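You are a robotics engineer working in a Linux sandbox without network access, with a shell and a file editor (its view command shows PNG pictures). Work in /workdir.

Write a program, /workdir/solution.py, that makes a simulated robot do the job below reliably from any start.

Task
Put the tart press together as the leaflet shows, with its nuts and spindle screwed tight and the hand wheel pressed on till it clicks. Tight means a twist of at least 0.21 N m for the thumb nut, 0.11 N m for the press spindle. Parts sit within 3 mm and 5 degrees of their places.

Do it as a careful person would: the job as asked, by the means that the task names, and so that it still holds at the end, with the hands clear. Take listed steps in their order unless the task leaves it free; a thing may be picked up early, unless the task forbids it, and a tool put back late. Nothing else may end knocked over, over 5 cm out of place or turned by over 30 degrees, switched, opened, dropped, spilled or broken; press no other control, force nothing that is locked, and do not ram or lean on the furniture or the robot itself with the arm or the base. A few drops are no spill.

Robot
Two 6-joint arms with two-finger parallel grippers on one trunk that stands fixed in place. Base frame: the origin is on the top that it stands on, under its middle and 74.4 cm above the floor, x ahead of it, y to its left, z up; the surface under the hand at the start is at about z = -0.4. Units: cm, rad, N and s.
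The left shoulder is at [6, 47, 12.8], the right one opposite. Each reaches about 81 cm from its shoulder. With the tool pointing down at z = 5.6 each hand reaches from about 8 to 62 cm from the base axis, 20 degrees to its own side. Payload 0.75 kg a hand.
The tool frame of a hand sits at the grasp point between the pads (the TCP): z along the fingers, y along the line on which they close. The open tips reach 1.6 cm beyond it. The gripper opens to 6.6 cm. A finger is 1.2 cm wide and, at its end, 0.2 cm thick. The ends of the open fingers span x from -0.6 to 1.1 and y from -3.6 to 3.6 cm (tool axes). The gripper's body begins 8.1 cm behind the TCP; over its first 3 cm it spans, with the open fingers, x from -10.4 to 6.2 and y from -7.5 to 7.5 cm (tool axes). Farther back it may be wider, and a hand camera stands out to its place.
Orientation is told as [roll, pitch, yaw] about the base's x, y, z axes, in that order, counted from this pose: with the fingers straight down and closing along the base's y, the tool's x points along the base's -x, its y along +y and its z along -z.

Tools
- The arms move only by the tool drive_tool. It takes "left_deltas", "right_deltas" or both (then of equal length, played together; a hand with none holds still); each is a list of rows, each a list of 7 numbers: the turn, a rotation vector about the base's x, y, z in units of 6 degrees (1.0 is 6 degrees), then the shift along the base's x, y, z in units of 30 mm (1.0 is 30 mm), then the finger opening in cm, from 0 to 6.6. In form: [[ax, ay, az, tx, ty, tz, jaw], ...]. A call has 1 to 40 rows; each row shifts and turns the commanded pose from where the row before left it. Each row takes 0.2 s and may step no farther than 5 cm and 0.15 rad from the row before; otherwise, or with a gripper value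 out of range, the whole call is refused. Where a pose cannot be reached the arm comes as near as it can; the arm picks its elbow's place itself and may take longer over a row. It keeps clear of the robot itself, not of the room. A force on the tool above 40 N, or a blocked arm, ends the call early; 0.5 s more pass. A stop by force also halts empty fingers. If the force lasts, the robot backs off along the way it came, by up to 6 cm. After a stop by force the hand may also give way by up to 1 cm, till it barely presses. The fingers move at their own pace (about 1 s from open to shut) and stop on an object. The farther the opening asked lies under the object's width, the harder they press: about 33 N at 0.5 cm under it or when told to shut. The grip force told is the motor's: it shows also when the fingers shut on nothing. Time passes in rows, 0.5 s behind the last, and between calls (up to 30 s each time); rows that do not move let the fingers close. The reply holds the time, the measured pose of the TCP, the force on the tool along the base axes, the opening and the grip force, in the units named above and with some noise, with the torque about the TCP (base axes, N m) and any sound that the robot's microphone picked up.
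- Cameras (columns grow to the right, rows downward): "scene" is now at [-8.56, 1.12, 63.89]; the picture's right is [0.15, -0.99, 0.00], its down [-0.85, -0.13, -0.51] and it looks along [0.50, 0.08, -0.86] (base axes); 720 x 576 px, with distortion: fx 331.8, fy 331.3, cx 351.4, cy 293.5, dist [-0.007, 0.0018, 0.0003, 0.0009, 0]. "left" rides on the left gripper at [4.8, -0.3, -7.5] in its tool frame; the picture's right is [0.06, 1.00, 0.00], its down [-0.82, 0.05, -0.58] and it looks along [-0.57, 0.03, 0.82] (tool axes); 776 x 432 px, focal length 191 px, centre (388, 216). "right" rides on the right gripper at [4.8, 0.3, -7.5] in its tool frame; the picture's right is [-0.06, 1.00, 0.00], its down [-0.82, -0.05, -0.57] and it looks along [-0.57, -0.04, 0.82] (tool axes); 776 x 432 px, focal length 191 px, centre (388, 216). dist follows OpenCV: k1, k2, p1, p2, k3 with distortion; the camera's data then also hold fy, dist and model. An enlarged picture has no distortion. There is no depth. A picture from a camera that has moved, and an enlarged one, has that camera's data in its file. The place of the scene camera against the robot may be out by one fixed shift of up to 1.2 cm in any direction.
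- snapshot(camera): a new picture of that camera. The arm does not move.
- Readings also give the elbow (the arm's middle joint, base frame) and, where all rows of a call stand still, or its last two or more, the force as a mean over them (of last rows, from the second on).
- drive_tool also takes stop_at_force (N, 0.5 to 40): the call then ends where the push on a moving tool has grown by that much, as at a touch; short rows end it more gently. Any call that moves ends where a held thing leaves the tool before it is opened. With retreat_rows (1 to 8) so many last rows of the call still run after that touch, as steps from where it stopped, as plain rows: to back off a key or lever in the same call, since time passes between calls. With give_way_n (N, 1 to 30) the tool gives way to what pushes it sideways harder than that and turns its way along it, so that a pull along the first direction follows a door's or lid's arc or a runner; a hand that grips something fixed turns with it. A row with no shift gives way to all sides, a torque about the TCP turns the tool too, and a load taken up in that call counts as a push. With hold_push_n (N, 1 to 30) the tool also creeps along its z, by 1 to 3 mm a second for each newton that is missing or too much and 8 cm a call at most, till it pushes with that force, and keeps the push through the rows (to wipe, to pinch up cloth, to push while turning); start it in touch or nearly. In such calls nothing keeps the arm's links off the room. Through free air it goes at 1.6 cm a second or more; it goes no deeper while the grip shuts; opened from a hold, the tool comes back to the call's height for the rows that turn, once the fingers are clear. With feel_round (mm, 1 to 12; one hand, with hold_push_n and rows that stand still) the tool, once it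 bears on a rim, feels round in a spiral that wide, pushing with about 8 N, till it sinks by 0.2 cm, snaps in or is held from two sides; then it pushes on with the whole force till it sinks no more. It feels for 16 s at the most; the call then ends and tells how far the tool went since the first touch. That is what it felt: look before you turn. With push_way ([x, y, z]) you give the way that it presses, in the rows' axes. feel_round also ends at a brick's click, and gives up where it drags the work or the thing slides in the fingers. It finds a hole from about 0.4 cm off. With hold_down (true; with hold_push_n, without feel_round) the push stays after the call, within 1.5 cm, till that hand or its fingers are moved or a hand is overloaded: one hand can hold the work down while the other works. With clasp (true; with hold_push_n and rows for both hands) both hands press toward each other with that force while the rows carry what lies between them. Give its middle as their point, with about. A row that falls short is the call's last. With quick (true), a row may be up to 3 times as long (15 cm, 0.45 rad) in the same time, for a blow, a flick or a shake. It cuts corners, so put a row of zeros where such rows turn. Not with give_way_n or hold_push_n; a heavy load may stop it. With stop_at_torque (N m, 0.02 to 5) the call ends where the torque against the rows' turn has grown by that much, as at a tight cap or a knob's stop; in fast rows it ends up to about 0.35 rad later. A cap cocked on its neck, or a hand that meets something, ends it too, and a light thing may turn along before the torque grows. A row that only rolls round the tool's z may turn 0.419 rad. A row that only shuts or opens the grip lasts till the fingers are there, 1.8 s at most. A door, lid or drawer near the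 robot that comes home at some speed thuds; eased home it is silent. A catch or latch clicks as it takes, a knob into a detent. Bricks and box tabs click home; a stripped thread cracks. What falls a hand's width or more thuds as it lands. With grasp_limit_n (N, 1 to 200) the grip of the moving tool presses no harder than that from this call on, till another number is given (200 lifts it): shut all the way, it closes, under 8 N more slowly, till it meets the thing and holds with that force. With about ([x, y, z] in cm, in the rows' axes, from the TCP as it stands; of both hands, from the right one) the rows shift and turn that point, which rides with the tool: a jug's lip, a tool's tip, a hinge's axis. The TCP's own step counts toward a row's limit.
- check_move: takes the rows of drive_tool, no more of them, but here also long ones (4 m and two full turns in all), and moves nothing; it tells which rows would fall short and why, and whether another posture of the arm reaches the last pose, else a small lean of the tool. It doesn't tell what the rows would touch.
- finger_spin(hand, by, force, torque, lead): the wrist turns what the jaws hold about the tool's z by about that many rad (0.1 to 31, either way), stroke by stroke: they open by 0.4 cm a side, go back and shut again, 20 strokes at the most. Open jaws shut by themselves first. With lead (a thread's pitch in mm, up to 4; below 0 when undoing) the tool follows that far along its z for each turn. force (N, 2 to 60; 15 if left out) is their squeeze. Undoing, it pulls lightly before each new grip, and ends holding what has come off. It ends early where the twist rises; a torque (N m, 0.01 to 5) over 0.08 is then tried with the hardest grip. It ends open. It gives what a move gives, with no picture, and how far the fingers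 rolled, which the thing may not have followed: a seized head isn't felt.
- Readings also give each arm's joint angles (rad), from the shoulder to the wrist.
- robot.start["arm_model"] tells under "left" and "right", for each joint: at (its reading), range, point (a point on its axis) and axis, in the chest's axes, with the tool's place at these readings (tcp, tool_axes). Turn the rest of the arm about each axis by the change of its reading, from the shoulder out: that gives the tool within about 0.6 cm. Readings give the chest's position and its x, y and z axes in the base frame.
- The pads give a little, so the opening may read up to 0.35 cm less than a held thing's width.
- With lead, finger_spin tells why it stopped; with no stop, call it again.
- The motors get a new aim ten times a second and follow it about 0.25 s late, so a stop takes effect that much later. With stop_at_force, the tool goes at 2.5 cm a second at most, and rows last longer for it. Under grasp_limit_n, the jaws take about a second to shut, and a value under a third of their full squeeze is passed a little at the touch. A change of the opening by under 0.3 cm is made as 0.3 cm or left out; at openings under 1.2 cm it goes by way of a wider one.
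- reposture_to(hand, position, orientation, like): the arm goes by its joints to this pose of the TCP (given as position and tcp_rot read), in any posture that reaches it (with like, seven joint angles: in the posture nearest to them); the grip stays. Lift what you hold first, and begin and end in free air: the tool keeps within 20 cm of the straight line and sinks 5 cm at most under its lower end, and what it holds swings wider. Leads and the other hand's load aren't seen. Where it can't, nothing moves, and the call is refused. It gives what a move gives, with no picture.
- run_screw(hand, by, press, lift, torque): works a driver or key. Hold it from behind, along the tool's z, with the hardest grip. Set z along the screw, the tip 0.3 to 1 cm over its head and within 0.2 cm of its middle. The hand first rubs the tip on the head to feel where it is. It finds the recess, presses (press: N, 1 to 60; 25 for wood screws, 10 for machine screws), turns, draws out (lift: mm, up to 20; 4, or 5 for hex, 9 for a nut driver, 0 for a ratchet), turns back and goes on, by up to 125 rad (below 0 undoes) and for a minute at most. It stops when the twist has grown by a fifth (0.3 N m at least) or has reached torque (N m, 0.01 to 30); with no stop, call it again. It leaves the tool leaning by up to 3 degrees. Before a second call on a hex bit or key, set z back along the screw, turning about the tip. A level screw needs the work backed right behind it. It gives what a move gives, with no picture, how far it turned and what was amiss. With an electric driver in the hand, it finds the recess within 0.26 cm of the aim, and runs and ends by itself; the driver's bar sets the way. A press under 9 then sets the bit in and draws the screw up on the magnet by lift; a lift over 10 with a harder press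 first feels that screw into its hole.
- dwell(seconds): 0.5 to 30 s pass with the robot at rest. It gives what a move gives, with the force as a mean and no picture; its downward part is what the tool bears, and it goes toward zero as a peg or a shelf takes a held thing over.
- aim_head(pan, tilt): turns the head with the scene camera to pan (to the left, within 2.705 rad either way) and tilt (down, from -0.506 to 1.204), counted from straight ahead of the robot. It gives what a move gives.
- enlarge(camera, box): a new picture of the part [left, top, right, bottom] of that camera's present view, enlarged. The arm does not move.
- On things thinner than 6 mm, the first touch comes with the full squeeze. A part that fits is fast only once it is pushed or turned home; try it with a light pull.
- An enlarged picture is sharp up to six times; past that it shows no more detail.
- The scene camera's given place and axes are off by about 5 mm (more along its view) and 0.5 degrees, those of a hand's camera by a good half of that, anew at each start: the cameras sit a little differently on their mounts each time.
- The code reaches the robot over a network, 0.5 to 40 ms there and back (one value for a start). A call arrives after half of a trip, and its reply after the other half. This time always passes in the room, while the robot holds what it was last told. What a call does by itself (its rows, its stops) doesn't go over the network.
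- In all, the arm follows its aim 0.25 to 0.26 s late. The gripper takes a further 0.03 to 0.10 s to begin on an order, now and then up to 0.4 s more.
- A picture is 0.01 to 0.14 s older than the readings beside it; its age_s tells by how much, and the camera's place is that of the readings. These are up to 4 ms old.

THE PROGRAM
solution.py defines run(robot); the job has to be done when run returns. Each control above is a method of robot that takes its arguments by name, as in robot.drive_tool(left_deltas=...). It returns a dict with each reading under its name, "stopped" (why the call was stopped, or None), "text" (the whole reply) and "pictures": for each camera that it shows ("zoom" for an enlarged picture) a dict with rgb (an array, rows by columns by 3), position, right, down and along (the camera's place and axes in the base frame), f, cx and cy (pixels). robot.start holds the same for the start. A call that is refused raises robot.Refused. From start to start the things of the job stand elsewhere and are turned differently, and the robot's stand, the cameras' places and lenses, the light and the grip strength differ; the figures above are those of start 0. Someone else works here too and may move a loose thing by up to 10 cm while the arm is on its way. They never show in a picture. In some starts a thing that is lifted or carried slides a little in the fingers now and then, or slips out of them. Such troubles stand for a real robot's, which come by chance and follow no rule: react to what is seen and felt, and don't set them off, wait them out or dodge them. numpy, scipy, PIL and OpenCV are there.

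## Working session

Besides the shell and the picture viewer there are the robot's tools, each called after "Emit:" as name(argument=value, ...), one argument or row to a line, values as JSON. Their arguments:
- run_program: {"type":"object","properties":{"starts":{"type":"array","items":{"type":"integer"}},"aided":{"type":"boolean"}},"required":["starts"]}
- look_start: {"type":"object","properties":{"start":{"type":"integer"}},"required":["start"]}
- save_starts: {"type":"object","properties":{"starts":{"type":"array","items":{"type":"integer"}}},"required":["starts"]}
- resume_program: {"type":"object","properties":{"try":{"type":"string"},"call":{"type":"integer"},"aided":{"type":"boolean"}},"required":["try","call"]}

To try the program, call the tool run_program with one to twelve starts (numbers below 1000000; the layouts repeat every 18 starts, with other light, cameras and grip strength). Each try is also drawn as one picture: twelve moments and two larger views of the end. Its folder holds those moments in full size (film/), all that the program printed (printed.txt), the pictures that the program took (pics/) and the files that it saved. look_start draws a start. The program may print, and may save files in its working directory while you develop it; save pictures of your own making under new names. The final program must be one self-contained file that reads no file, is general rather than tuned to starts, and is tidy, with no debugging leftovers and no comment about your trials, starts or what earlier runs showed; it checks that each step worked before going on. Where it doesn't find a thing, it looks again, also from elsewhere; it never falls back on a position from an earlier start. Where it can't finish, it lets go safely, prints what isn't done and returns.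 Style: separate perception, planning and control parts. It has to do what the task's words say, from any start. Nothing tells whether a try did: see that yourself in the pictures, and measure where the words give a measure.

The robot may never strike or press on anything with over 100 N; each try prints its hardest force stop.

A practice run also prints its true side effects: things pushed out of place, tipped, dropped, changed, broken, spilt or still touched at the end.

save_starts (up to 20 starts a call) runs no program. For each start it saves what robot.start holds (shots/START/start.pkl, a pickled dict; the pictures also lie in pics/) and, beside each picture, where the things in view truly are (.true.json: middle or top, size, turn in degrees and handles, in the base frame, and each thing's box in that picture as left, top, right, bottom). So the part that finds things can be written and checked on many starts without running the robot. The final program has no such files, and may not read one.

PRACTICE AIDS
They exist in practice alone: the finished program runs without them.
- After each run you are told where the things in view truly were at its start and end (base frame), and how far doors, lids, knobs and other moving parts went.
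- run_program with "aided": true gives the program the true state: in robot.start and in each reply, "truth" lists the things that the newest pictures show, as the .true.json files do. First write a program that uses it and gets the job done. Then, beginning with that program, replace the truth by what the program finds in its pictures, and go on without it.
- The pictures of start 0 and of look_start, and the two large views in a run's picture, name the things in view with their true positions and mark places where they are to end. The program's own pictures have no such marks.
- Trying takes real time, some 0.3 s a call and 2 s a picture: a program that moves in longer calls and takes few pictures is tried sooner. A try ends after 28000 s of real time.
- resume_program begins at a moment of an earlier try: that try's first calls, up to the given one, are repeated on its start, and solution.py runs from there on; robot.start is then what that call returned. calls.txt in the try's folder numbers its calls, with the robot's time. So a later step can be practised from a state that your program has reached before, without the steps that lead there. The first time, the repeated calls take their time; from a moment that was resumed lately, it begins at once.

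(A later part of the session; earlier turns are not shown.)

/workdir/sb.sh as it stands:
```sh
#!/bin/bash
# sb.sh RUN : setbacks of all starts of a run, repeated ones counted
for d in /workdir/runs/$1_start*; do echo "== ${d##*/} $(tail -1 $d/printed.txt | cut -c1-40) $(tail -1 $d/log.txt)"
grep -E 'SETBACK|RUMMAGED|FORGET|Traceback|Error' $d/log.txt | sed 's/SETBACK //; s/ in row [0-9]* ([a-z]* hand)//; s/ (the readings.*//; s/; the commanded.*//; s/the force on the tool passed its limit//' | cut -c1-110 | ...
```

Emit:
run_program(
  starts=[32,33,35,19,6,25],
)

```text
start 32: the program ran to its end; ended at 101 s after 56 calls; force stops 0; side effects: none; picture: runs/036_start32/film.png
truly, at the start (base frame, cm): tart press base middle [33.1, 13.0, 7.9], turned -92.0 degrees; centring peg middle [16.3, 27.9, 0.4], turned 170.0 degrees; cup die middle [23.9, -13.8, 0.8], turned -146.0 degrees; fluted tart tin middle [60.3, -17.0, 0.6], turned -55.0 degrees; pillar spring middle [26.1, -6.1, 3.0], turned 71.0 degrees; guide bush middle [19.4, 13.3, 0.6], turned 103.0 degrees; shell punch middle [11.2, -2.1, 2.3], turned -80.0 degrees; centring peg middle [23.1, 17.7, 0.4], turned -83.0 degrees; cup die middle [23.1, -30.4, 0.8], turned -76.0 degrees; fluted tart tin middle [40.4, -7.6, 0.6], turned -13.0 degrees; pillar spring middle [17.8, -3.8, 3.0], turned 152.0 degrees; guide bush middle [31.8, -14.6, 0.6], turned -121.0 degrees; shell punch middle [44.9, 3.5, 2.3], turned 175.0 degrees; punch plate middle [21.2, 51.3, 0.1], turned 94.0 degrees; pressure bar middle [38.9, 33.2, 0.1], turned 96.0 degrees; press bridge middle [31.7, 43.6, 0.7], turned -90.0 degrees
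truly, at the end (base frame, cm): tart press base middle [33.1, 13.0, 7.9], turned -92.0 degrees; centring peg middle [16.3, 27.9, 0.4], turned 170.0 degrees; cup die middle [23.9, -13.8, 0.8], turned -146.0 degrees; fluted tart tin middle [60.3, -17.0, 0.6], turned -55.0 degrees; pillar spring middle [26.1, -6.1, 3.0], turned 71.0 degrees; guide bush middle [19.4, 13.3, 0.6], turned 103.0 degrees; shell punch middle [11.2, -2.1, 2.3], turned -80.0 degrees; centring peg middle [23.1, 17.7, 0.4], turned -83.0 degrees; cup die middle [23.1, -30.4, 0.8], turned -76.0 degrees; fluted tart tin middle [40.4, -7.6, 0.6], turned -13.0 degrees; pillar spring middle [17.8, -3.8, 3.0], turned 152.0 degrees; guide bush middle [31.8, -14.6, 0.6], turned -121.0 degrees; shell punch middle [44.9, 3.5, 2.3], turned 175.0 degrees; punch plate middle [8.3, 13.9, 0.1], turned -60.0 degrees; pressure bar middle [38.9, 33.2, 0.1], turned 96.0 degrees; press bridge middle [31.2, 52.0, 0.7], turned -89.0 degrees
Not fitted: peg, peg, die, die, tin, tin, spring, spring, plate, bush, bush, punch, punch, bar, bridge, nut, nut, spindle, wheel.

start 33: the program ran to its end; ended at 115 s after 64 calls; force stops 0; side effects: none; picture: runs/036_start33/film.png
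truly, at the start (base frame, cm): tart press base middle [32.2, 5.8, 7.5], turned -84.0 degrees; centring peg middle [41.1, 19.8, 0.0], turned -28.0 degrees; cup die middle [41.3, -22.4, 0.4], turned 70.0 degrees; fluted tart tin middle [36.1, -12.9, 0.2], turned 90.0 degrees; pillar spring middle [11.0, -4.0, 2.6], turned 159.0 degrees; guide bush middle [20.8, 16.7, 0.2], turned 94.0 degrees; shell punch middle [53.0, -35.5, 1.9], turned 9.0 degrees; centring peg middle [29.0, -11.2, 0.0], turned -71.0 degrees; cup die middle [22.6, -18.6, 0.4], turned -19.0 degrees; fluted tart tin middle [18.5, 2.6, 0.2], turned 87.0 degrees; pillar spring middle [22.3, -30.2, 2.6], turned 71.0 degrees; guide bush middle [13.1, -24.6, 0.2], turned -130.0 degrees; shell punch middle [27.2, -37.0, 1.9], turned -111.0 degrees; punch plate middle [7.8, 32.4, -0.3], turned -169.0 degrees; pressure bar middle [39.8, 27.4, -0.3], turned -162.0 degrees; press bridge middle [26.2, 38.4, 0.3], turned -82.0 degrees
truly, at the end (base frame, cm): tart press base middle [32.2, 5.8, 7.5], turned -84.0 degrees; centring peg middle [41.1, 19.8, 0.0], turned -28.0 degrees; cup die middle [41.3, -22.4, 0.4], turned 70.0 degrees; fluted tart tin middle [36.1, -12.9, 0.2], turned 90.0 degrees; pillar spring middle [11.0, -4.0, 2.6], turned 159.0 degrees; guide bush middle [20.8, 16.7, 0.2], turned 94.0 degrees; shell punch middle [53.0, -35.5, 1.9], turned 9.0 degrees; centring peg middle [29.0, -11.2, 0.0], turned -71.0 degrees; cup die middle [22.6, -18.6, 0.4], turned -19.0 degrees; fluted tart tin middle [18.5, 2.6, 0.2], turned 87.0 degrees; pillar spring middle [22.3, -30.2, 2.6], turned 71.0 degrees; guide bush middle [13.1, -24.6, 0.2], turned -130.0 degrees; shell punch middle [27.2, -37.0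, 1.9], turned -111.0 degrees; punch plate middle [46.7, 52.9, -0.3], turned -30.0 degrees; pressure bar middle [39.8, 27.4, -0.3], turned -162.0 degrees; press bridge middle [26.2, 38.4, 0.3], turned -82.0 degrees
Not fitted: peg, peg, die, die, tin, tin, spring, spring, plate, bush, bush, punch, punch, bar, bridge, nut, nut, spindle, wheel.

start 35: the program ran to its end; ended at 102 s after 55 calls; force stops 0; side effects: none; picture: runs/036_start35/film.png
truly, at the start (base frame, cm): tart press base middle [34.7, 11.2, 7.4], turned -98.0 degrees; centring peg middle [18.5, 12.5, -0.1], turned -25.0 degrees; cup die middle [47.6, 9.9, 0.3], turned 68.0 degrees; fluted tart tin middle [12.9, -16.3, 0.1], turned -86.0 degrees; pillar spring middle [19.8, -11.1, 2.5], turned -55.0 degrees; guide bush middle [21.8, 6.5, 0.1], turned 131.0 degrees; shell punch middle [37.4, -11.4, 1.8], turned -136.0 degrees; centring peg middle [43.0, 27.9, -0.1], turned 69.0 degrees; cup die middle [15.1, -29.4, 0.3], turned 117.0 degrees; fluted tart tin middle [46.2, -24.0, 0.1], turned -47.0 degrees; pillar spring middle [53.0, -29.5, 2.5], turned -6.0 degrees; guide bush middle [8.9, 24.6, 0.1], turned -31.0 degrees; shell punch middle [54.9, -13.1, 1.8], turned 11.0 degrees; punch plate middle [19.9, 54.6, -0.4], turned -89.0 degrees; pressure bar middle [44.4, 37.4, -0.4], turned 50.0 degrees; press bridge middle [35.4, 40.4, 0.2], turned -94.0 degrees
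truly, at the end (base frame, cm): tart press base middle [34.7, 11.2, 7.4], turned -98.0 degrees; centring peg middle [18.5, 12.5, -0.1], turned -25.0 degrees; cup die middle [47.6, 9.9, 0.3], turned 68.0 degrees; fluted tart tin middle [12.9, -16.3, 0.1], turned -86.0 degrees; pillar spring middle [19.8, -11.1, 2.5], turned -55.0 degrees; guide bush middle [21.8, 6.5, 0.1], turned 131.0 degrees; shell punch middle [37.4, -11.4, 1.8], turned -136.0 degrees; centring peg middle [43.0, 27.9, -0.1], turned 69.0 degrees; cup die middle [15.1, -29.4, 0.3], turned 117.0 degrees; fluted tart tin middle [46.2, -24.0, 0.1], turned -47.0 degrees; pillar spring middle [53.0, -29.5, 2.5], turned -6.0 degrees; guide bush middle [8.9, 24.6, 0.1], turned -31.0 degrees; shell punch middle [54.9, -13.1, 1.8], turned 11.0 degrees; punch plate middle [51.9, 59.8, -0.4], turned 0.0 degrees; pressure bar middle [44.4, 37.4, -0.4], turned 50.0 degrees; press bridge middle [35.4, 40.4, 0.2], turned -94.0 degrees
Not fitted: peg, peg, die, die, tin, tin, spring, spring, plate, bush, bush, punch, punch, bar, bridge, nut, nut, spindle, wheel.

start 19: the program ran to its end; ended at 131 s after 85 calls; force stops 0; side effects: none; picture: runs/036_start19/film.png
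truly, at the start (base frame, cm): tart press base middle [36.1, 3.9, 8.2], turned -90.0 degrees; centring peg middle [12.5, 20.2, 0.7], turned 163.0 degrees; cup die middle [24.3, 2.7, 1.1], turned 35.0 degrees; fluted tart tin middle [43.1, -24.2, 0.9], turned -92.0 degrees; pillar spring middle [35.4, -40.9, 3.3], turned 13.0 degrees; guide bush middle [25.8, -5.5, 0.9], turned -164.0 degrees; shell punch middle [40.6, -16.3, 2.6], turned 92.0 degrees; centring peg middle [34.1, -11.9, 0.7], turned -98.0 degrees; cup die middle [8.5, -14.7, 1.1], turned -36.0 degrees; fluted tart tin middle [22.5, -30.0, 0.9], turned -3.0 degrees; pillar spring middle [15.7, -34.6, 3.3], turned -153.0 degrees; guide bush middle [10.9, -2.8, 0.9], turned -75.0 degrees; shell punch middle [55.0, -29.4, 2.6], turned -62.0 degrees; punch plate middle [21.8, 38.2, 0.4], turned -87.0 degrees; pressure bar middle [41.2, 23.6, 0.4], turned 165.0 degrees; press bridge middle [30.3, 37.4, 1.0], turned -82.0 degrees
truly, at the end (base frame, cm): tart press base middle [36.1, 3.9, 8.2], turned -90.0 degrees; centring peg middle [12.5, 20.2, 0.7], turned 163.0 degrees; cup die middle [24.3, 2.7, 1.1], turned 35.0 degrees; fluted tart tin middle [43.1, -24.2, 0.9], turned -92.0 degrees; pillar spring middle [35.4, -40.9, 3.3], turned 13.0 degrees; guide bush middle [25.8, -5.5, 0.9], turned -164.0 degrees; shell punch middle [40.6, -16.3, 2.6], turned 92.0 degrees; centring peg middle [34.1, -11.9, 0.7], turned -98.0 degrees; cup die middle [8.5, -14.7, 1.1], turned -36.0 degrees; fluted tart tin middle [22.5, -30.0, 0.9], turned -3.0 degrees; pillar spring middle [31.7, -24.2, 3.3], turned -171.0 degrees; guide bush middle [10.9, -2.8, 0.9], turned -75.0 degrees; shell punch middle [55.0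, -29.4, 2.6], turned -62.0 degrees; punch plate middle [21.8, 38.2, 0.4], turned -87.0 degrees; pressure bar middle [41.2, 23.6, 0.4], turned 165.0 degrees; press bridge middle [30.3, 37.4, 1.0], turned -82.0 degrees
Not fitted: peg, peg, die, die, tin, tin, spring, spring, plate, bush, bush, punch, punch, bar, bridge, nut, nut, spindle, wheel.

start 6: the program ran to its end; ended at 131 s after 85 calls; force stops 0; side effects: none; picture: runs/036_start6/film.png
truly, at the start (base frame, cm): tart press base middle [39.7, 8.2, 8.1], turned -85.0 degrees; centring peg middle [12.7, 37.1, 0.7], turned -79.0 degrees; cup die middle [26.9, 10.7, 1.1], turned 93.0 degrees; fluted tart tin middle [12.1, -14.2, 0.8], turned 25.0 degrees; pillar spring middle [27.9, -2.3, 3.3], turned 173.0 degrees; guide bush middle [7.5, 4.4, 0.9], turned -98.0 degrees; shell punch middle [33.1, -15.4, 2.5], turned -84.0 degrees; centring peg middle [32.8, 26.1, 0.7], turned 6.0 degrees; cup die middle [40.5, -24.7, 1.1], turned 64.0 degrees; fluted tart tin middle [56.5, -26.3, 0.8], turned 172.0 degrees; pillar spring middle [40.7, -12.1, 3.3], turned 16.0 degrees; guide bush middle [17.1, 1.2, 0.9], turned 132.0 degrees; shell punch middle [15.7, -31.6, 2.5], turned -108.0 degrees; punch plate middle [26.2, 36.6, 0.4], turned -92.0 degrees; pressure bar middle [51.9, 31.8, 0.4], turned 164.0 degrees; press bridge middle [48.0, 52.6, 1.0], turned -7.0 degrees
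truly, at the end (base frame, cm): tart press base middle [39.7, 8.2, 8.1], turned -85.0 degrees; centring peg middle [8.5, 13.1, 0.7], turned -93.0 degrees; cup die middle [26.9, 10.7, 1.1], turned 93.0 degrees; fluted tart tin middle [12.1, -14.2, 0.8], turned 25.0 degrees; pillar spring middle [27.9, -2.3, 3.3], turned 173.0 degrees; guide bush middle [14.3, -5.8, 0.9], turned -101.0 degrees; shell punch middle [33.1, -15.4, 2.5], turned -84.0 degrees; centring peg middle [32.8, 26.1, 0.7], turned 6.0 degrees; cup die middle [40.5, -24.7, 1.1], turned 64.0 degrees; fluted tart tin middle [56.5, -26.3, 0.8], turned 172.0 degrees; pillar spring middle [40.7, -12.1, 3.3], turned 16.0 degrees; guide bush middle [17.1, 1.2, 0.9], turned 132.0 degrees; shell punch middle [15.7, -31.6, 2.5], turned -108.0 degrees; punch plate middle [26.2, 36.6, 0.4], turned -92.0 degrees; pressure bar middle [51.9, 31.8, 0.4], turned 164.0 degrees; press bridge middle [48.0, 52.6, 1.0], turned -7.0 degrees
Not fitted: peg, peg, die, die, tin, tin, spring, spring, plate, bush, bush, punch, punch, bar, bridge, nut, nut, spindle, wheel.

start 25: the program ran to its end; ended at 94 s after 56 calls; force stops 0; side effects: none; picture: runs/036_start25/film.png
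truly, at the start (base frame, cm): tart press base middle [39.8, 10.7, 7.7], turned 62.0 degrees; centring peg middle [0.5, 17.1, 0.2], turned -41.0 degrees; cup die middle [36.1, -24.0, 0.6], turned -165.0 degrees; fluted tart tin middle [36.7, -13.8, 0.4], turned -38.0 degrees; pillar spring middle [48.8, -15.3, 2.8], turned 4.0 degrees; guide bush middle [24.7, -21.2, 0.4], turned -136.0 degrees; shell punch middle [60.3, -17.5, 2.1], turned -118.0 degrees; centring peg middle [44.5, -10.8, 0.2], turned -119.0 degrees; cup die middle [16.7, -30.7, 0.6], turned -116.0 degrees; fluted tart tin middle [18.9, -7.6, 0.4], turned 131.0 degrees; pillar spring middle [36.2, -33.8, 2.8], turned -57.0 degrees; guide bush middle [46.0, -23.2, 0.4], turned 13.0 degrees; shell punch middle [28.0, -29.8, 2.1], turned 105.0 degrees; punch plate middle [22.1, 36.5, -0.1], turned -83.0 degrees; pressure bar middle [18.6, 13.9, -0.1], turned 129.0 degrees; press bridge middle [30.0, 42.3, 0.5], turned -75.0 degrees
truly, at the end (base frame, cm): tart press base middle [39.8, 10.7, 7.7], turned 62.0 degrees; centring peg middle [0.5, 17.1, 0.2], turned -41.0 degrees; cup die middle [36.1, -24.0, 0.6], turned -165.0 degrees; fluted tart tin middle [36.7, -13.8, 0.4], turned -38.0 degrees; pillar spring middle [48.8, -15.3, 2.8], turned 4.0 degrees; guide bush middle [24.7, -21.2, 0.4], turned -136.0 degrees; shell punch middle [60.3, -17.5, 2.1], turned -118.0 degrees; centring peg middle [44.5, -10.8, 0.2], turned -119.0 degrees; cup die middle [16.7, -30.7, 0.6], turned -116.0 degrees; fluted tart tin middle [18.9, -7.6, 0.4], turned 131.0 degrees; pillar spring middle [36.2, -33.8, 2.8], turned -57.0 degrees; guide bush middle [46.0, -23.2, 0.4], turned 13.0 degrees; shell punch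 middle [28.0, -29.8, 2.1], turned 105.0 degrees; punch plate middle [22.1, 36.5, -0.1], turned -83.0 degrees; pressure bar middle [18.6, 13.9, -0.1], turned 129.0 degrees; press bridge middle [30.0, 42.3, 0.5], turned -75.0 degrees
Not fitted: peg, peg, die, die, tin, tin, spring, spring, plate, bush, bush, punch, punch, bar, bridge, nut, nut, spindle, wheel.
```

```bash
cd /workdir && ./sb.sh 036; for s in 32 33 35 19 6 25; do echo == $s; grep -A7 "take" runs/036_start$s/log.txt | grep -v '^--' | sed 's/tool \[[^]]*\] base [^]]*\]//' | cut -c1-120 | grep -v "desc . to 0.60\|desc . to -0.8"; done
```

```text
== 036_start19 Not fitted: peg, peg, die, die, tin, tin 85|131 END real 127 cpu 19
== 036_start25 Not fitted: peg, peg, die, die, tin, tin 56|94 END real 100 cpu 16
== 036_start32 Not fitted: peg, peg, die, die, tin, tin 56|101 END real 103 cpu 16
== 036_start33 Not fitted: peg, peg, die, die, tin, tin 64|115 END real 126 cpu 18
  30|60 the left arm has no room x2
== 036_start35 Not fitted: peg, peg, die, die, tin, tin 55|102 END real 109 cpu 16
== 036_start6 Not fitted: peg, peg, die, die, tin, tin 85|131 END real 130 cpu 20
== 32
30|59 take plate left cost 4.2 [205.9 563.3 20.4 1.7 -26.9 93.7] [0.9 -0.0 2.5 -0.4 1.0 2.6]
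32|65   look  plate 0.88 [-0.9 -3.0 0.0 0.0 0.0 -0.3]
37|70   desc 5 to 0.00 got 0.03 [-0.2 -0.1 -0.1 0.2 -0.3] [0.7 2.3 6.0]
39|72   took 5.55 27.8
41|74   look  plate 0.89 [0.8 0.0 0.2 -0.2 -0.1 0.2]
43|83   look  plate 0.84 [0.1 -0.0 -0.0 0.2 -0.1 0.0]
== 33
36|70 take plate left cost 4.5 [6.2 310.3 17.8 26.4 5.1 11.4] [-2.3 -0.0 2.5 0.4 1.0 0.5]
38|77   look  plate 0.89 [-0.6 0.0 0.0 0.0 0.0 0.0]
43|82   desc 5 to 0.00 got -0.03 [-0.1 0.3 0.1 0.4 -0.0] [-1.2 -1.4 6.2]
45|84   took 5.57 31.8
47|86   look  plate 0.89 [0.0 -0.0 0.1 0.1 -0.1 0.1]
49|95   look  plate 0.90 [0.0 0.0 -0.2 0.1 0.2 -0.0]
== 35
30|60 take plate left cost 3.1 [191.2 579.4 20.4 0.5 -27.0 91.2] [1.0 -0.0 2.5 -0.3 1.0 2.7]
32|66   look  plate 0.82 [-0.1 -1.7 0.0 0.0 0.0 -0.2]
36|71   desc 4 to 0.00 got 0.05 [-0.0 0.2 -0.1 0.1 0.0] [0.5 2.1 5.6]
37|73   took 5.57 32.6
39|74   look  plate 0.82 [0.5 -0.0 -0.1 -0.0 -0.2 0.2]
41|81   look  plate 0.85 [0.0 -0.0 -0.2 -0.1 -0.1 -0.0]
== 19
30|60 take nut left cost 1.7 [74.7 344.7 16.8 -1.6 36.0 92.7] [-1.5 0.1 2.5 0.0 1.2 -0.0]
32|65   look  nut 0.91 [0.3 -0.4 0.0 0.0 0.0 0.0]
37|70   desc 5 to 0.00 got 0.08 [-0.0 -0.3 -0.1 0.0 0.1] [1.2 -1.8 5.2]
39|72   took 2.83 19.5
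41|74   look  nut 0.91 [0.1 -0.3 0.0 -1.5 -0.1 -0.0]
43|78   look  nut 0.94 [-0.2 -0.1 0.0 -0.7 0.3 -0.2]
56|91 take spring right cost 2.2 [156.3 -344.5 71.5 6.2 10.2 -121.3] [0.9 -0.7 2.7 -0.0 0.9 -0.2]
59|100   look  spring 0.95 [1.2 -0.2 0.0 0.0 0.0 0.0]
65|106   desc 6 to 0.00 got -0.04 [0.2 -0.5 -1.0 0.4 0.4] [1.0 -2.6 7.7]
67|109   took 2.78 12.7
69|111   look  spring 0.95 [0.7 2.6 -0.6 2.8 -0.8 -0.1]
71|114   look  spring 0.95 [0.4 0.1 -0.1 0.3 -0.6 0.0]
== 6
30|60 take peg left cost 2.9 [122.2 364.0 23.1 -5.0 23.4 102.4] [-1.2 -0.2 2.6 0.1 1.1 0.1]
32|64   look  peg 0.92 [0.3 -0.2 0.0 0.0 0.0 0.0]
37|70   desc 5 to 0.00 got 0.08 [0.9 -0.3 0.2 -0.2 0.2] [-0.1 -2.7 6.5]
39|72   took 1.75 27.8
41|74   look  peg 0.87 [-0.0 0.2 0.0 0.7 0.1 -0.0]
43|77   look  peg 0.87 [0.0 -0.2 -0.0 -0.4 -0.1 0.0]
56|90 take bush right cost 2.7 [73.3 42.3 30.6 -23.2 5.8 -14.4] [1.4 0.6 1.3 0.5 1.2 -1.7]
59|100   look  bush 0.88 [-0.1 -0.2 0.0 0.0 0.0 0.0]
64|106   desc 5 to 0.00 got -0.03 [0.4 0.7 0.0 -0.1 -0.0] [-0.8 -3.1 3.5]
66|108   took 2.75 27.9
68|110   look  bush 0.88 [-0.1 -0.2 0.4 -0.8 0.1 -0.0]
70|113   look  bush 0.84 [0.1 0.2 0.1 0.6 0.0 0.0]
== 25
30|61 take spindle left cost 2.2 [43.8 316.2 19.8 -28.1 24.5 161.5] [-1.2 0.1 2.5 -0.4 1.2 -0.6]
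32|65   look  spindle 0.90 [-0.4 -0.0 0.1 -0.1 0.4 -0.0]
37|71   desc 5 to 0.00 got 0.05 [-0.4 0.1 0.2 0.2 0.1] [0.3 -1.9 7.7]
39|73   took 2.69 33.0
41|75   look  spindle 0.92 [-0.5 -0.5 -0.3 -0.3 0.5 0.0]
43|78   look  spindle 0.90 [0.2 -0.1 0.0 0.2 -0.2 0.0]
```

```bash
cd /workdir && wc -l src/*.py && cat mk.sh && cat src/k_task.py
```

```text
   111 src/a_head.py
   227 src/b_shapes.py
   118 src/c_parts.py
    92 src/d_arm.py
   144 src/e_picture.py
   295 src/f_world.py
   247 src/g_detect.py
   381 src/h_plan.py
   141 src/i_control.py
   201 src/j_work.py
   399 src/k_task.py
  2356 total
#!/bin/bash
# mk.sh [state.pkl [experiment.py]] : development build ; mk.sh final : clean build
cd /workdir; cat src/*.py > solution.py
[ "$1" = final ] && exit 0
[ -n "$1" ] && echo "RESUME='/workdir/$1'" >> solution.py || echo "RESUME=None" >> solution.py
cat dev/debug.py $2 >> solution.py; python -c "import ast;ast.parse(open('/workdir/solution.py').read())"
# ======================================================================
# The job
# ======================================================================

# A step of the leaflet: the part, its places along the base, and the kind of thing that guides it.  Then the heights
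# of its foot: when it is home, where it meets its guide, from where it comes straight down, and how far above home
# it ends for the time being, because the hand can go no lower or its thread begins.  Then the force that sends it
# home, and the twist that makes it tight.
Step = collections.namedtuple("Step", "kind places guide foot entry clear gap push twist", defaults=(0.0, TOUCH, 0.0))
STEPS = (Step("peg", SEATS, "base", 2.2, 2.8, 2.8, push=FIRM_PUSH),
         Step("die", SEATS, "peg", 2.8, 4.0, 5.4, push=18),
         Step("tin", SEATS, "die", 4.02, 4.6, 5.4, gap=0.45),
         Step("spring", PILLARS, "base", 2.18, SHOULDER_TOP, STUD_TOP, gap=1.0),
         Step("plate", (0,), "base", 9.2, SHOULDER_TOP, STUD_TOP),
         Step("bush", PILLARS, "base", 9.2, SHOULDER_TOP, STUD_TOP, push=FIRM_PUSH),
         Step("punch", SEATS, "plate", 6.88, 8.9, 10.4),
         Step("bar", (0,), "punch", 11.4, 12.4, 12.4),
         Step("bridge", (0,), "base", SHOULDER_TOP, STUD_TOP, STUD_TOP),
         Step("nut", PILLARS, "base", 15.65, STUD_TOP, STUD_TOP, gap=0.75, twist=0.21),
         Step("spindle", (0,), "bridge", 12.68, 16.45, 16.45, gap=1.09, twist=0.11),
         Step("wheel", (0,), "spindle", 18.5, 19.7, 19.7, push=FIRM_PUSH))
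# The spindle lies on its side, and is stood in the block so that it can be gripped along its axis.
STAND_UP = Step("spindle", (0,), "block", 0.45, 2.9, 2.9)


class Fitter(Worker):
    """Takes parts and puts them in their places."""

    # ---- taking

    def sees(self, hand, thing, *spreads):
        """Looks closely at a thing, allowing for a narrow spread and then for a wide one, which needs a better match."""
        for spread, clearly in zip(spreads, (0.7, 0.77)):
            before = thing.local
            self.world.loosen(thing, np.multiply(spread, (1, 1, 1, 1, 1, thing.local[2, 2] < 0.9 or not thing.shape.round)))
            middle = carried(self.world.pose(thing), thing.shape.middle)
            if self.look(hand, [thing], 1.6 if thing.shape.bound < 4 else 1.15, middle).get(thing, 0) > clearly:
                return True
            thing.local = before
        return False

    def lose(self, thing, reason):
        self.world.refuted.append((thing.kind, self.world.pose(thing)[:3, 3]))
        self.world.forget(thing)
        self.in_doubt = True
        raise Setback(f"the {thing.kind} {reason}")

    def hover(self, thing, choice, rise=PICK_RISE):
        """Brings the open fingers over a thing and looks at it."""
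        hand, thing.grip = self.hands[choice.hand], choice.grip
        hand.jaw = openings(thing.grip)[1]
        self.travel(hand, self.room(hand).above(choice.tool, rise))
        if not self.sees(hand, thing, (0.15, 0.15, 0, 0, 0, 0.02), (0.5, 0.5, 0.1, 0.02, 0.02, 0.1)):
            self.lose(thing, "isn't where it was")
        return hand

    def reach_for(self, thing, choice, rise=PICK_RISE):
        """Brings the open fingers down round a thing."""
        before = self.world.pose(thing)
        hand = self.hover(thing, choice, rise)
        if self.in_doubt:
            raise Setback(f"something near the {thing.kind} has moved")
        tool = self.world.pose(thing) @ inverse(before) @ choice.tool
        if thing.holder and thing.shape.round:
            tool = pose(tool[:3, 3], choice.tool[:3, :3])
        above = self.room(hand).above(tool, rise)
        if np.abs(hand.miss(above, UP)[:2]).max() > 0.7:
            self.glide(hand, above)
        if self.descend(hand, tool, UP, 0.0) > 0.3:
            raise Setback(f"the {thing.kind} isn't free to be gripped")
        return hand

    def squeeze(self, hand, thing, force):
        hand.relax(0.5)
        hand.set_jaw(0.0, force)
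        if not -0.6 < hand.opening - thing.grip.width < 0.25:
            raise Setback(f"the {thing.kind} was missed by the fingers")

    def grip(self, thing, choice):
        hand, world = self.reach_for(thing, choice), self.world
        self.squeeze(hand, thing, thing.grip.force)
        held = inverse(hand.tool) @ world.pose(thing)
        held[1, 3] -= carried(held, UP * thing.grip.height)[1]
        thing.suspect = thing.holder is world.base
        world.put(thing, hand.name, hand.tool @ held, (0.06, 0.04, 0.05, 0.02, 0.02, 0.02))
        return hand

    def take(self, thing, choice):
        hand = self.grip(thing, choice)
        self.glide(hand, self.room(hand).above(hand.tool, PICK_RISE))
        self.check_hold(hand)

    def check_hold(self, hand):
        """Finds how the held thing sits in the fingers."""
        thing = hand.load
        if not (self.sees(hand, thing, (0.06, 0.02, 0.08, 0.01, 0.03, 0.01), (0.4, 0.03, 0.4, 0.03, 0.25, 0.03))
                or thing.suspect):
            thing.suspect = True
            raise Setback(f"the {thing.kind} can't be made out in the fingers")

    # ---- putting down

    def tool_for(self, hand, frame):
        """The pose of the tool that puts what it holds at a pose, with the least turn."""
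        thing = hand.load
        now = self.world.pose(thing)
        if thing.shape.round:
            frame = pose(frame[:3, 3], turn_between(now[:3, 2], frame[:3, 2]) @ now[:3, :3])
        elif frame[:3, 0] @ now[:3, 0] < 0:
            frame = frame @ upright((0, 0, 0), np.pi)
        return frame @ inverse(thing.local)

    def bring_over(self, hand, goal):
        """Carries the held thing to where it can come straight down on a goal."""
        thing = hand.load
        for _ in range(3):
            held, choice = thing.local, Planner(self.world, thing).hovering(goal)
            if choice.cost == np.inf:
                raise Setback(f"the {thing.kind} can't be put down as it is held")
            self.travel(hand, choice.tool)
            self.check_hold(hand)
            if np.abs(carried(held, thing.shape.skin) - carried(thing.local, thing.shape.skin)).max() < 0.4:
                return

    def insert(self, hand, step, x):
        """Lines the held thing up just above the height at which it meets its guide, and lowers it."""
        thing, entry = hand.load, step.entry - step.foot
        lowest = step.gap if step.gap and not step.twist else step.gap - 0.6
        for attempt in range(3):
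            self.descend(hand, self.tool_for(hand, self.goal(step, x).pose), thing.local[:3, 3], entry + 0.9)
            self.check_hold(hand)
            tool, foot = self.tool_for(hand, self.goal(step, x).pose), thing.local[:3, 3]
            if np.abs(hand.miss(tool, foot) * (4, 4, 0, 40, 40, 50)).max() > 1:
                self.glide(hand, raised(tool, entry + 1.6))
                self.glide(hand, raised(tool, entry + 1.0))
            if step.kind == "tin":
                lowest = max(step.clear + 0.2 - tip_height(tool, hand.opening), 0.1)
            self.descend(hand, tool, foot, max(entry, lowest))
            height = self.descend(hand, tool, foot, lowest, 0.0, TOUCH + 5 * attempt)
            if step.push > TOUCH and height < entry - 0.1:
                height = self.descend(hand, tool, foot, lowest, 0.0, step.push)
            self.world.loosen(self.holder(step), (0.08, 0.08, 0, 0, 0, 0.008))
            if height - max(step.gap, lowest) < np.clip(step.clear - step.foot - step.gap - 0.25, 0.15, 0.6):
                return
            self.glide(hand, raised(hand.tool, entry + 1.6 - height), free=False)
        thing.suspect = True
        raise Setback(f"the {thing.kind} doesn't go home")

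    def withdraw(self, hand, thing):
        """Takes the hand off a thing, and looks where that rests."""
        hand.relax()
        hand.set_jaw(openings(thing.grip)[1])
        self.glide(hand, raised(hand.tool, PICK_RISE))
        near = (0.08, 0.08, 0.2, 0.025, 0.025, 0.02) if thing.holder else (0.2, 0.2, 0.01, 0.003, 0.003, 0.04)
        if not self.sees(hand, thing, near, np.multiply(near, (5, 5, 4, 10, 10, 4))):
            self.lose(thing, "isn't where it was put")

    def rise(self, hand, step):
        """Lifts the hand and what it holds straight off the press."""
        lowest = self.world.pose(hand.load)[:3, 3] if hand.load else carried(hand.tool, UP)
        if within(np.abs(carried(inverse(self.world.pose(self.world.base)), lowest)), (0, 0), (13, 5)):
            self.glide(hand, raised(hand.tool, max(step.clear + 2 - lowest[2], 0)))

    def release(self, hand, holder, frame):
        thing = hand.load
        thing.suspect = False
        self.world.put(thing, holder, self.tool_for(hand, frame) @ thing.local, np.zeros(6))
        self.withdraw(hand, thing)

    def press(self, thing, step, x):
        """Presses a push fit home with the fingertips."""
        grip, home = GRIPS[thing.kind], self.goal(step, x).pose
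        top = raised(home, thing.shape.height - grip.height + grip.depth + TIP_PADDING)
        choice = Planner(self.world, thing).reaching(top)
        hand = self.hands[choice.hand]
        hand.jaw = 1.0 if thing.kind == "peg" else 2.2
        self.travel(hand, raised(choice.tool, PICK_RISE - 0.7))
        self.look(hand)
        tool = self.goal(step, x).pose @ inverse(home) @ choice.tool
        self.descend(hand, tool, UP, thing.local[2, 3] - step.foot + 0.3)
        self.descend(hand, tool, UP, -0.7, 0.0, FIRM_PUSH + 2)
        felt = tip_height(hand.tool, hand.opening) - thing.shape.height - step.foot
        self.world.put(thing, self.world.base, raised(self.goal(step, x).pose, max(felt, 0)), np.zeros(6))
        self.glide(hand, raised(hand.tool, 1.0), free=False)
        self.withdraw(hand, thing)
        if felt < -0.5:
            raise Setback(f"the fingertips went past the {thing.kind}")

    def put_down(self, hand, stop):
        self.bring_over(hand, stop)
        if self.in_doubt:
            raise Setback("something on the table has moved")
        self.descend(hand, self.tool_for(hand, stop.pose), hand.load.local[:3, 3], 0.6)
        self.descend(hand, self.tool_for(hand, stop.pose), hand.load.local[:3, 3], -0.8, 0.0)
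        self.release(hand, None, stop.pose)

    # ---- screwing

    def steady(self, hand, thing):
        """Brings the fingertips back to a part on its thread, since rolling shakes the joints out of place."""
        for _ in range(4):
            hand.relax(0.5)
            lean = angle_between(-hand.tool[:3, 2], UP)
            pad = carried(hand.tool, UP * (FINGER_SECTIONS[0, 0] - thing.grip.depth))
            miss = self.world.pose(thing)[:3, 3] + UP * (thing.grip.height + 0.15 + lean) - pad
            if np.abs(miss).max() < 0.25:
                return
            self.glide(hand, shifted(hand.tool, miss), free=False)

    def regrip(self, hand, thing, roll, force):
        """Lets go of a part on its thread, turns the last joint to an angle, and grips the part again."""
        hand.set_jaw(openings(thing.grip)[1])
        self.steady(hand, thing)
        hand.roll(roll)
        if not self.sees(hand, thing, (0, 0, 0.15, 0, 0, 0), (0.05, 0.05, 0.4, 0.03, 0.03, 0)):
            self.lose(thing, "has left its thread")
        self.steady(hand, thing)
        self.squeeze(hand, thing, force)

    def tighten(self, hand, thing, twist):
        """Turns a seated part on with a firm grip.  Tells whether it came to bear the twist, with some to spare."""
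        self.regrip(hand, thing, -0.5, HARDEST)
        for i in itertools.count():
            hand.roll(hand.aim[5] + (0.06 if i > 3 and hand.twist < 0.07 else 0.1 * twist))
            if hand.twist > 1.35 * twist + 0.05 or hand.aim[5] > 0.7:
                return hand.aim[5] <= 0.7

    def screw(self, thing, step):
        """Runs a part down its thread with a grip so light that it slips once the part is seated, and tightens it."""
        hand = self.reach_for(thing, Planner(self.world, thing).spinning(self.world.pose(thing)), SPIN_RISE)
        for _ in range(30):
            first, last = self.room(hand, [thing]).rolls(hand.angles, openings(thing.grip)[1])
            self.regrip(hand, thing, first, 8)
            near = thing.local[2, 3] < step.foot + 0.25
            seated = 0.09 if near else 0.15
            for angle in np.linspace(first, last, 5 if near else 2)[1:]:
                hand.roll(angle, -0.15 * UP * (not near))
                if hand.twist > seated:
                    break
            if hand.twist > seated and self.tighten(hand, thing, step.twist):
                hand.set_jaw(openings(thing.grip)[1])
                self.glide(hand, raised(hand.tool, SPIN_RISE))
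                return
        raise Setback(f"the {thing.kind} turns without end")

    # ---- the leaflet's steps

    def holder(self, step):
        return self.world.block if step is STAND_UP else self.world.base

    def goal(self, step, x):
        """Where a part belongs, given where its guides truly are."""
        offsets = [thing.local[:2, 3] - (thing.place, 0) for thing in self.world.of_kind(step.guide)
                   if thing.place is not None and abs(thing.place - x) < 4]
        place = np.r_[np.mean(offsets or [(0, 0)], 0) + (x, 0), step.foot]
        return Goal(self.world.pose(self.holder(step)) @ pose(place), step.clear - step.foot + 2.0, step.gap,
                    1.25 if step is STAND_UP else 0.45)

    def fit(self, hand, step, x):
        self.bring_over(hand, self.goal(step, x))
        self.insert(hand, step, x)
        self.release(hand, self.holder(step), raised(self.goal(step, x).pose, step.gap * bool(step.twist)))
        self.rise(hand, step)

    def finish(self, thing, step, x):
        """Screws or presses home a part that is on its guide, and checks that it sits in its place."""
        def unclicked():
            return step.kind == "wheel" and not any(hand.clicks for hand in self.hands.values())

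        if step.twist:
            self.screw(thing, step)
        elif step.kind in ("peg", "bush") or unclicked():
            self.press(thing, step, x)
        turn = 0.0 if thing.shape.round else wrapped(yaw_of(thing.local), np.pi)
        if (np.linalg.norm(thing.local[:3, 3] - (x, 0, step.foot)) < 0.3 and not unclicked()
                and max(angle_between(thing.local[:3, 2], UP), abs(turn)) < np.radians(5)):
            thing.place = x

    def take_stock(self, step, x):
        """Looks again for all things; for a missing part of this step also at its place, on the base and in the block."""
        world = self.world
        self.survey()
        self.in_doubt = False
        for thing in world.of_kind(step.kind):
            for guide in [step] + [STAND_UP] * (step.kind == "spindle"):
                heights = np.linspace(guide.foot, guide.entry, 1 + int(guide.entry - guide.foot))
                rests = [pose(UP * (height + lean), rotation((lean, 0, 0)))
                         for height in heights for lean in ((0, 0.3, 0.6) if thing.shape.round and len(heights) < 5 else (0,))]
                if not thing.known:
                    self.rummage(thing, self.holder(guide), x, (2, 2), rests)
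            if not thing.known:
                rests = [raised(rest, 2.3) for rest in thing.shape.rests]
                self.rummage(thing, world.base, 0, (12.5, 5.5), rests)
        self.search(toppled=True)

    def part_for(self, step, x):
        """The part that is in hand, or else the free one nearest to a place."""
        if self.in_doubt:
            self.take_stock(step, x)
        world, place = self.world, self.goal(step, x).pose[:3, 3]
        things = [thing for thing in world.of_kind(step.kind) if thing.known and thing.place is None]
        if not things or not world.base.known:
            self.in_doubt = True
            raise Setback(f"no {step.kind if world.base.known else 'base'} is to be seen")
        return min(things, key=lambda thing: (thing.holder not in HANDS, flat_distance(world.pose(thing)[:3, 3], place)))

    def move(self, thing, step, x):
        """Takes a part to its place, or to a stop on the way there."""
        if step.kind == "spindle" and abs(thing.local[2, 2]) < 0.87:
            step = STAND_UP
        planner, goal = Planner(self.world, thing), self.goal(step, x)
        if thing.holder not in HANDS:
            choice = planner.first_grasp(self.world.pose(thing), goal)
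            if choice.cost == np.inf:
                self.lose(thing, "offers no grasp")
            self.take(thing, choice)
        hand = self.hands[thing.holder]
        self.rise(hand, step)
        stop = planner.next_stop(goal)
        if stop is goal:
            self.fit(hand, step, x)
        else:
            thing.stopovers += 1
            self.put_down(hand, stop)

    def advance(self, step, x):
        """Does the next thing that brings a part toward a place."""
        def on_guide():
            return (thing.holder is self.world.base and flat_distance(thing.local[:3, 3], (x, 0)) < 0.3
                    and thing.local[2, 3] < step.entry + 0.1 and thing.local[2, 2] > 0.985)

        thing = self.part_for(step, x)
        if thing.holder is self.world.base and not (on_guide() and self.world.doubt(thing, thing.holder).max() < 0.25):
            self.hover(thing, Planner(self.world, thing).reaching(upright(self.world.pose(thing)[:3, 3] + 2 * UP,
                                                                          yaw_of(self.world.pose(thing)))))
        if not on_guide() or not (step.twist or step.push == FIRM_PUSH or thing.local[2, 3] < step.foot + 0.3):
            self.move(thing, step, x)
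        if on_guide():
            self.finish(thing, step, x)
        if thing.holder is self.world.base and thing.place is None:
            raise Setback(f"the {thing.kind} doesn't sit in its place")

    def recover(self, step):
        """Frees the hands after a setback."""
        for hand in self.hands.values():
            if hand.load:
                hand.call("dwell", seconds=1.5)
                if hand.opening < 0.5 * hand.load.grip.width:
                    self.world.forget(hand.load)
                    self.in_doubt = True
            if not hand.load and hand.jaw == 0:
                hand.relax()
                hand.set_jaw(min(hand.opening + 1.3, 6.6))
            if hand.tool[2, 3] < STUD_TOP + 5:
                self.glide(hand, raised(hand.tool, 2.0))
            self.rise(hand, step)

    def is_done(self, step, x):
        return any(thing.place == x for thing in self.world.of_kind(step.kind))

    def accomplish(self, step, x):
        self.world.mishaps.clear()
        self.world.refuted.clear()
        for hand in self.hands.values():
            hand.clicks = 0
        for _ in range(14):
            if self.is_done(step, x):
                return
            try:
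                self.advance(step, x)
            except (Setback, self.robot.Refused) as setback:
                print(f"Setback: {setback}.")
                self.world.mishaps.append(self.last_goal)
                with contextlib.suppress(Setback, self.robot.Refused):
                    self.recover(step)

    def assemble(self):
        for step in STEPS:
            for x in step.places:
                self.accomplish(step, x)
                if not self.is_done(step, x):
                    return

    def stand_back(self):
        """Puts down whatever is still held and takes the hands clear."""
        for hand in sorted(self.hands.values(), key=lambda hand: not hand.load) * 2:
            with contextlib.suppress(Setback, self.robot.Refused):
                if hand.load:
                    self.put_down(hand, Planner(self.world, hand.load).any_stop())
                self.park(hand)


def run(robot):
    fitter = Fitter(robot)
    fitter.get_ready()
    fitter.assemble()
    fitter.stand_back()
    undone = [step.kind for step in STEPS for x in step.places if not fitter.is_done(step, x)]
    print("Not fitted: " + ", ".join(undone) + "." if undone else "The press is put together.")
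```

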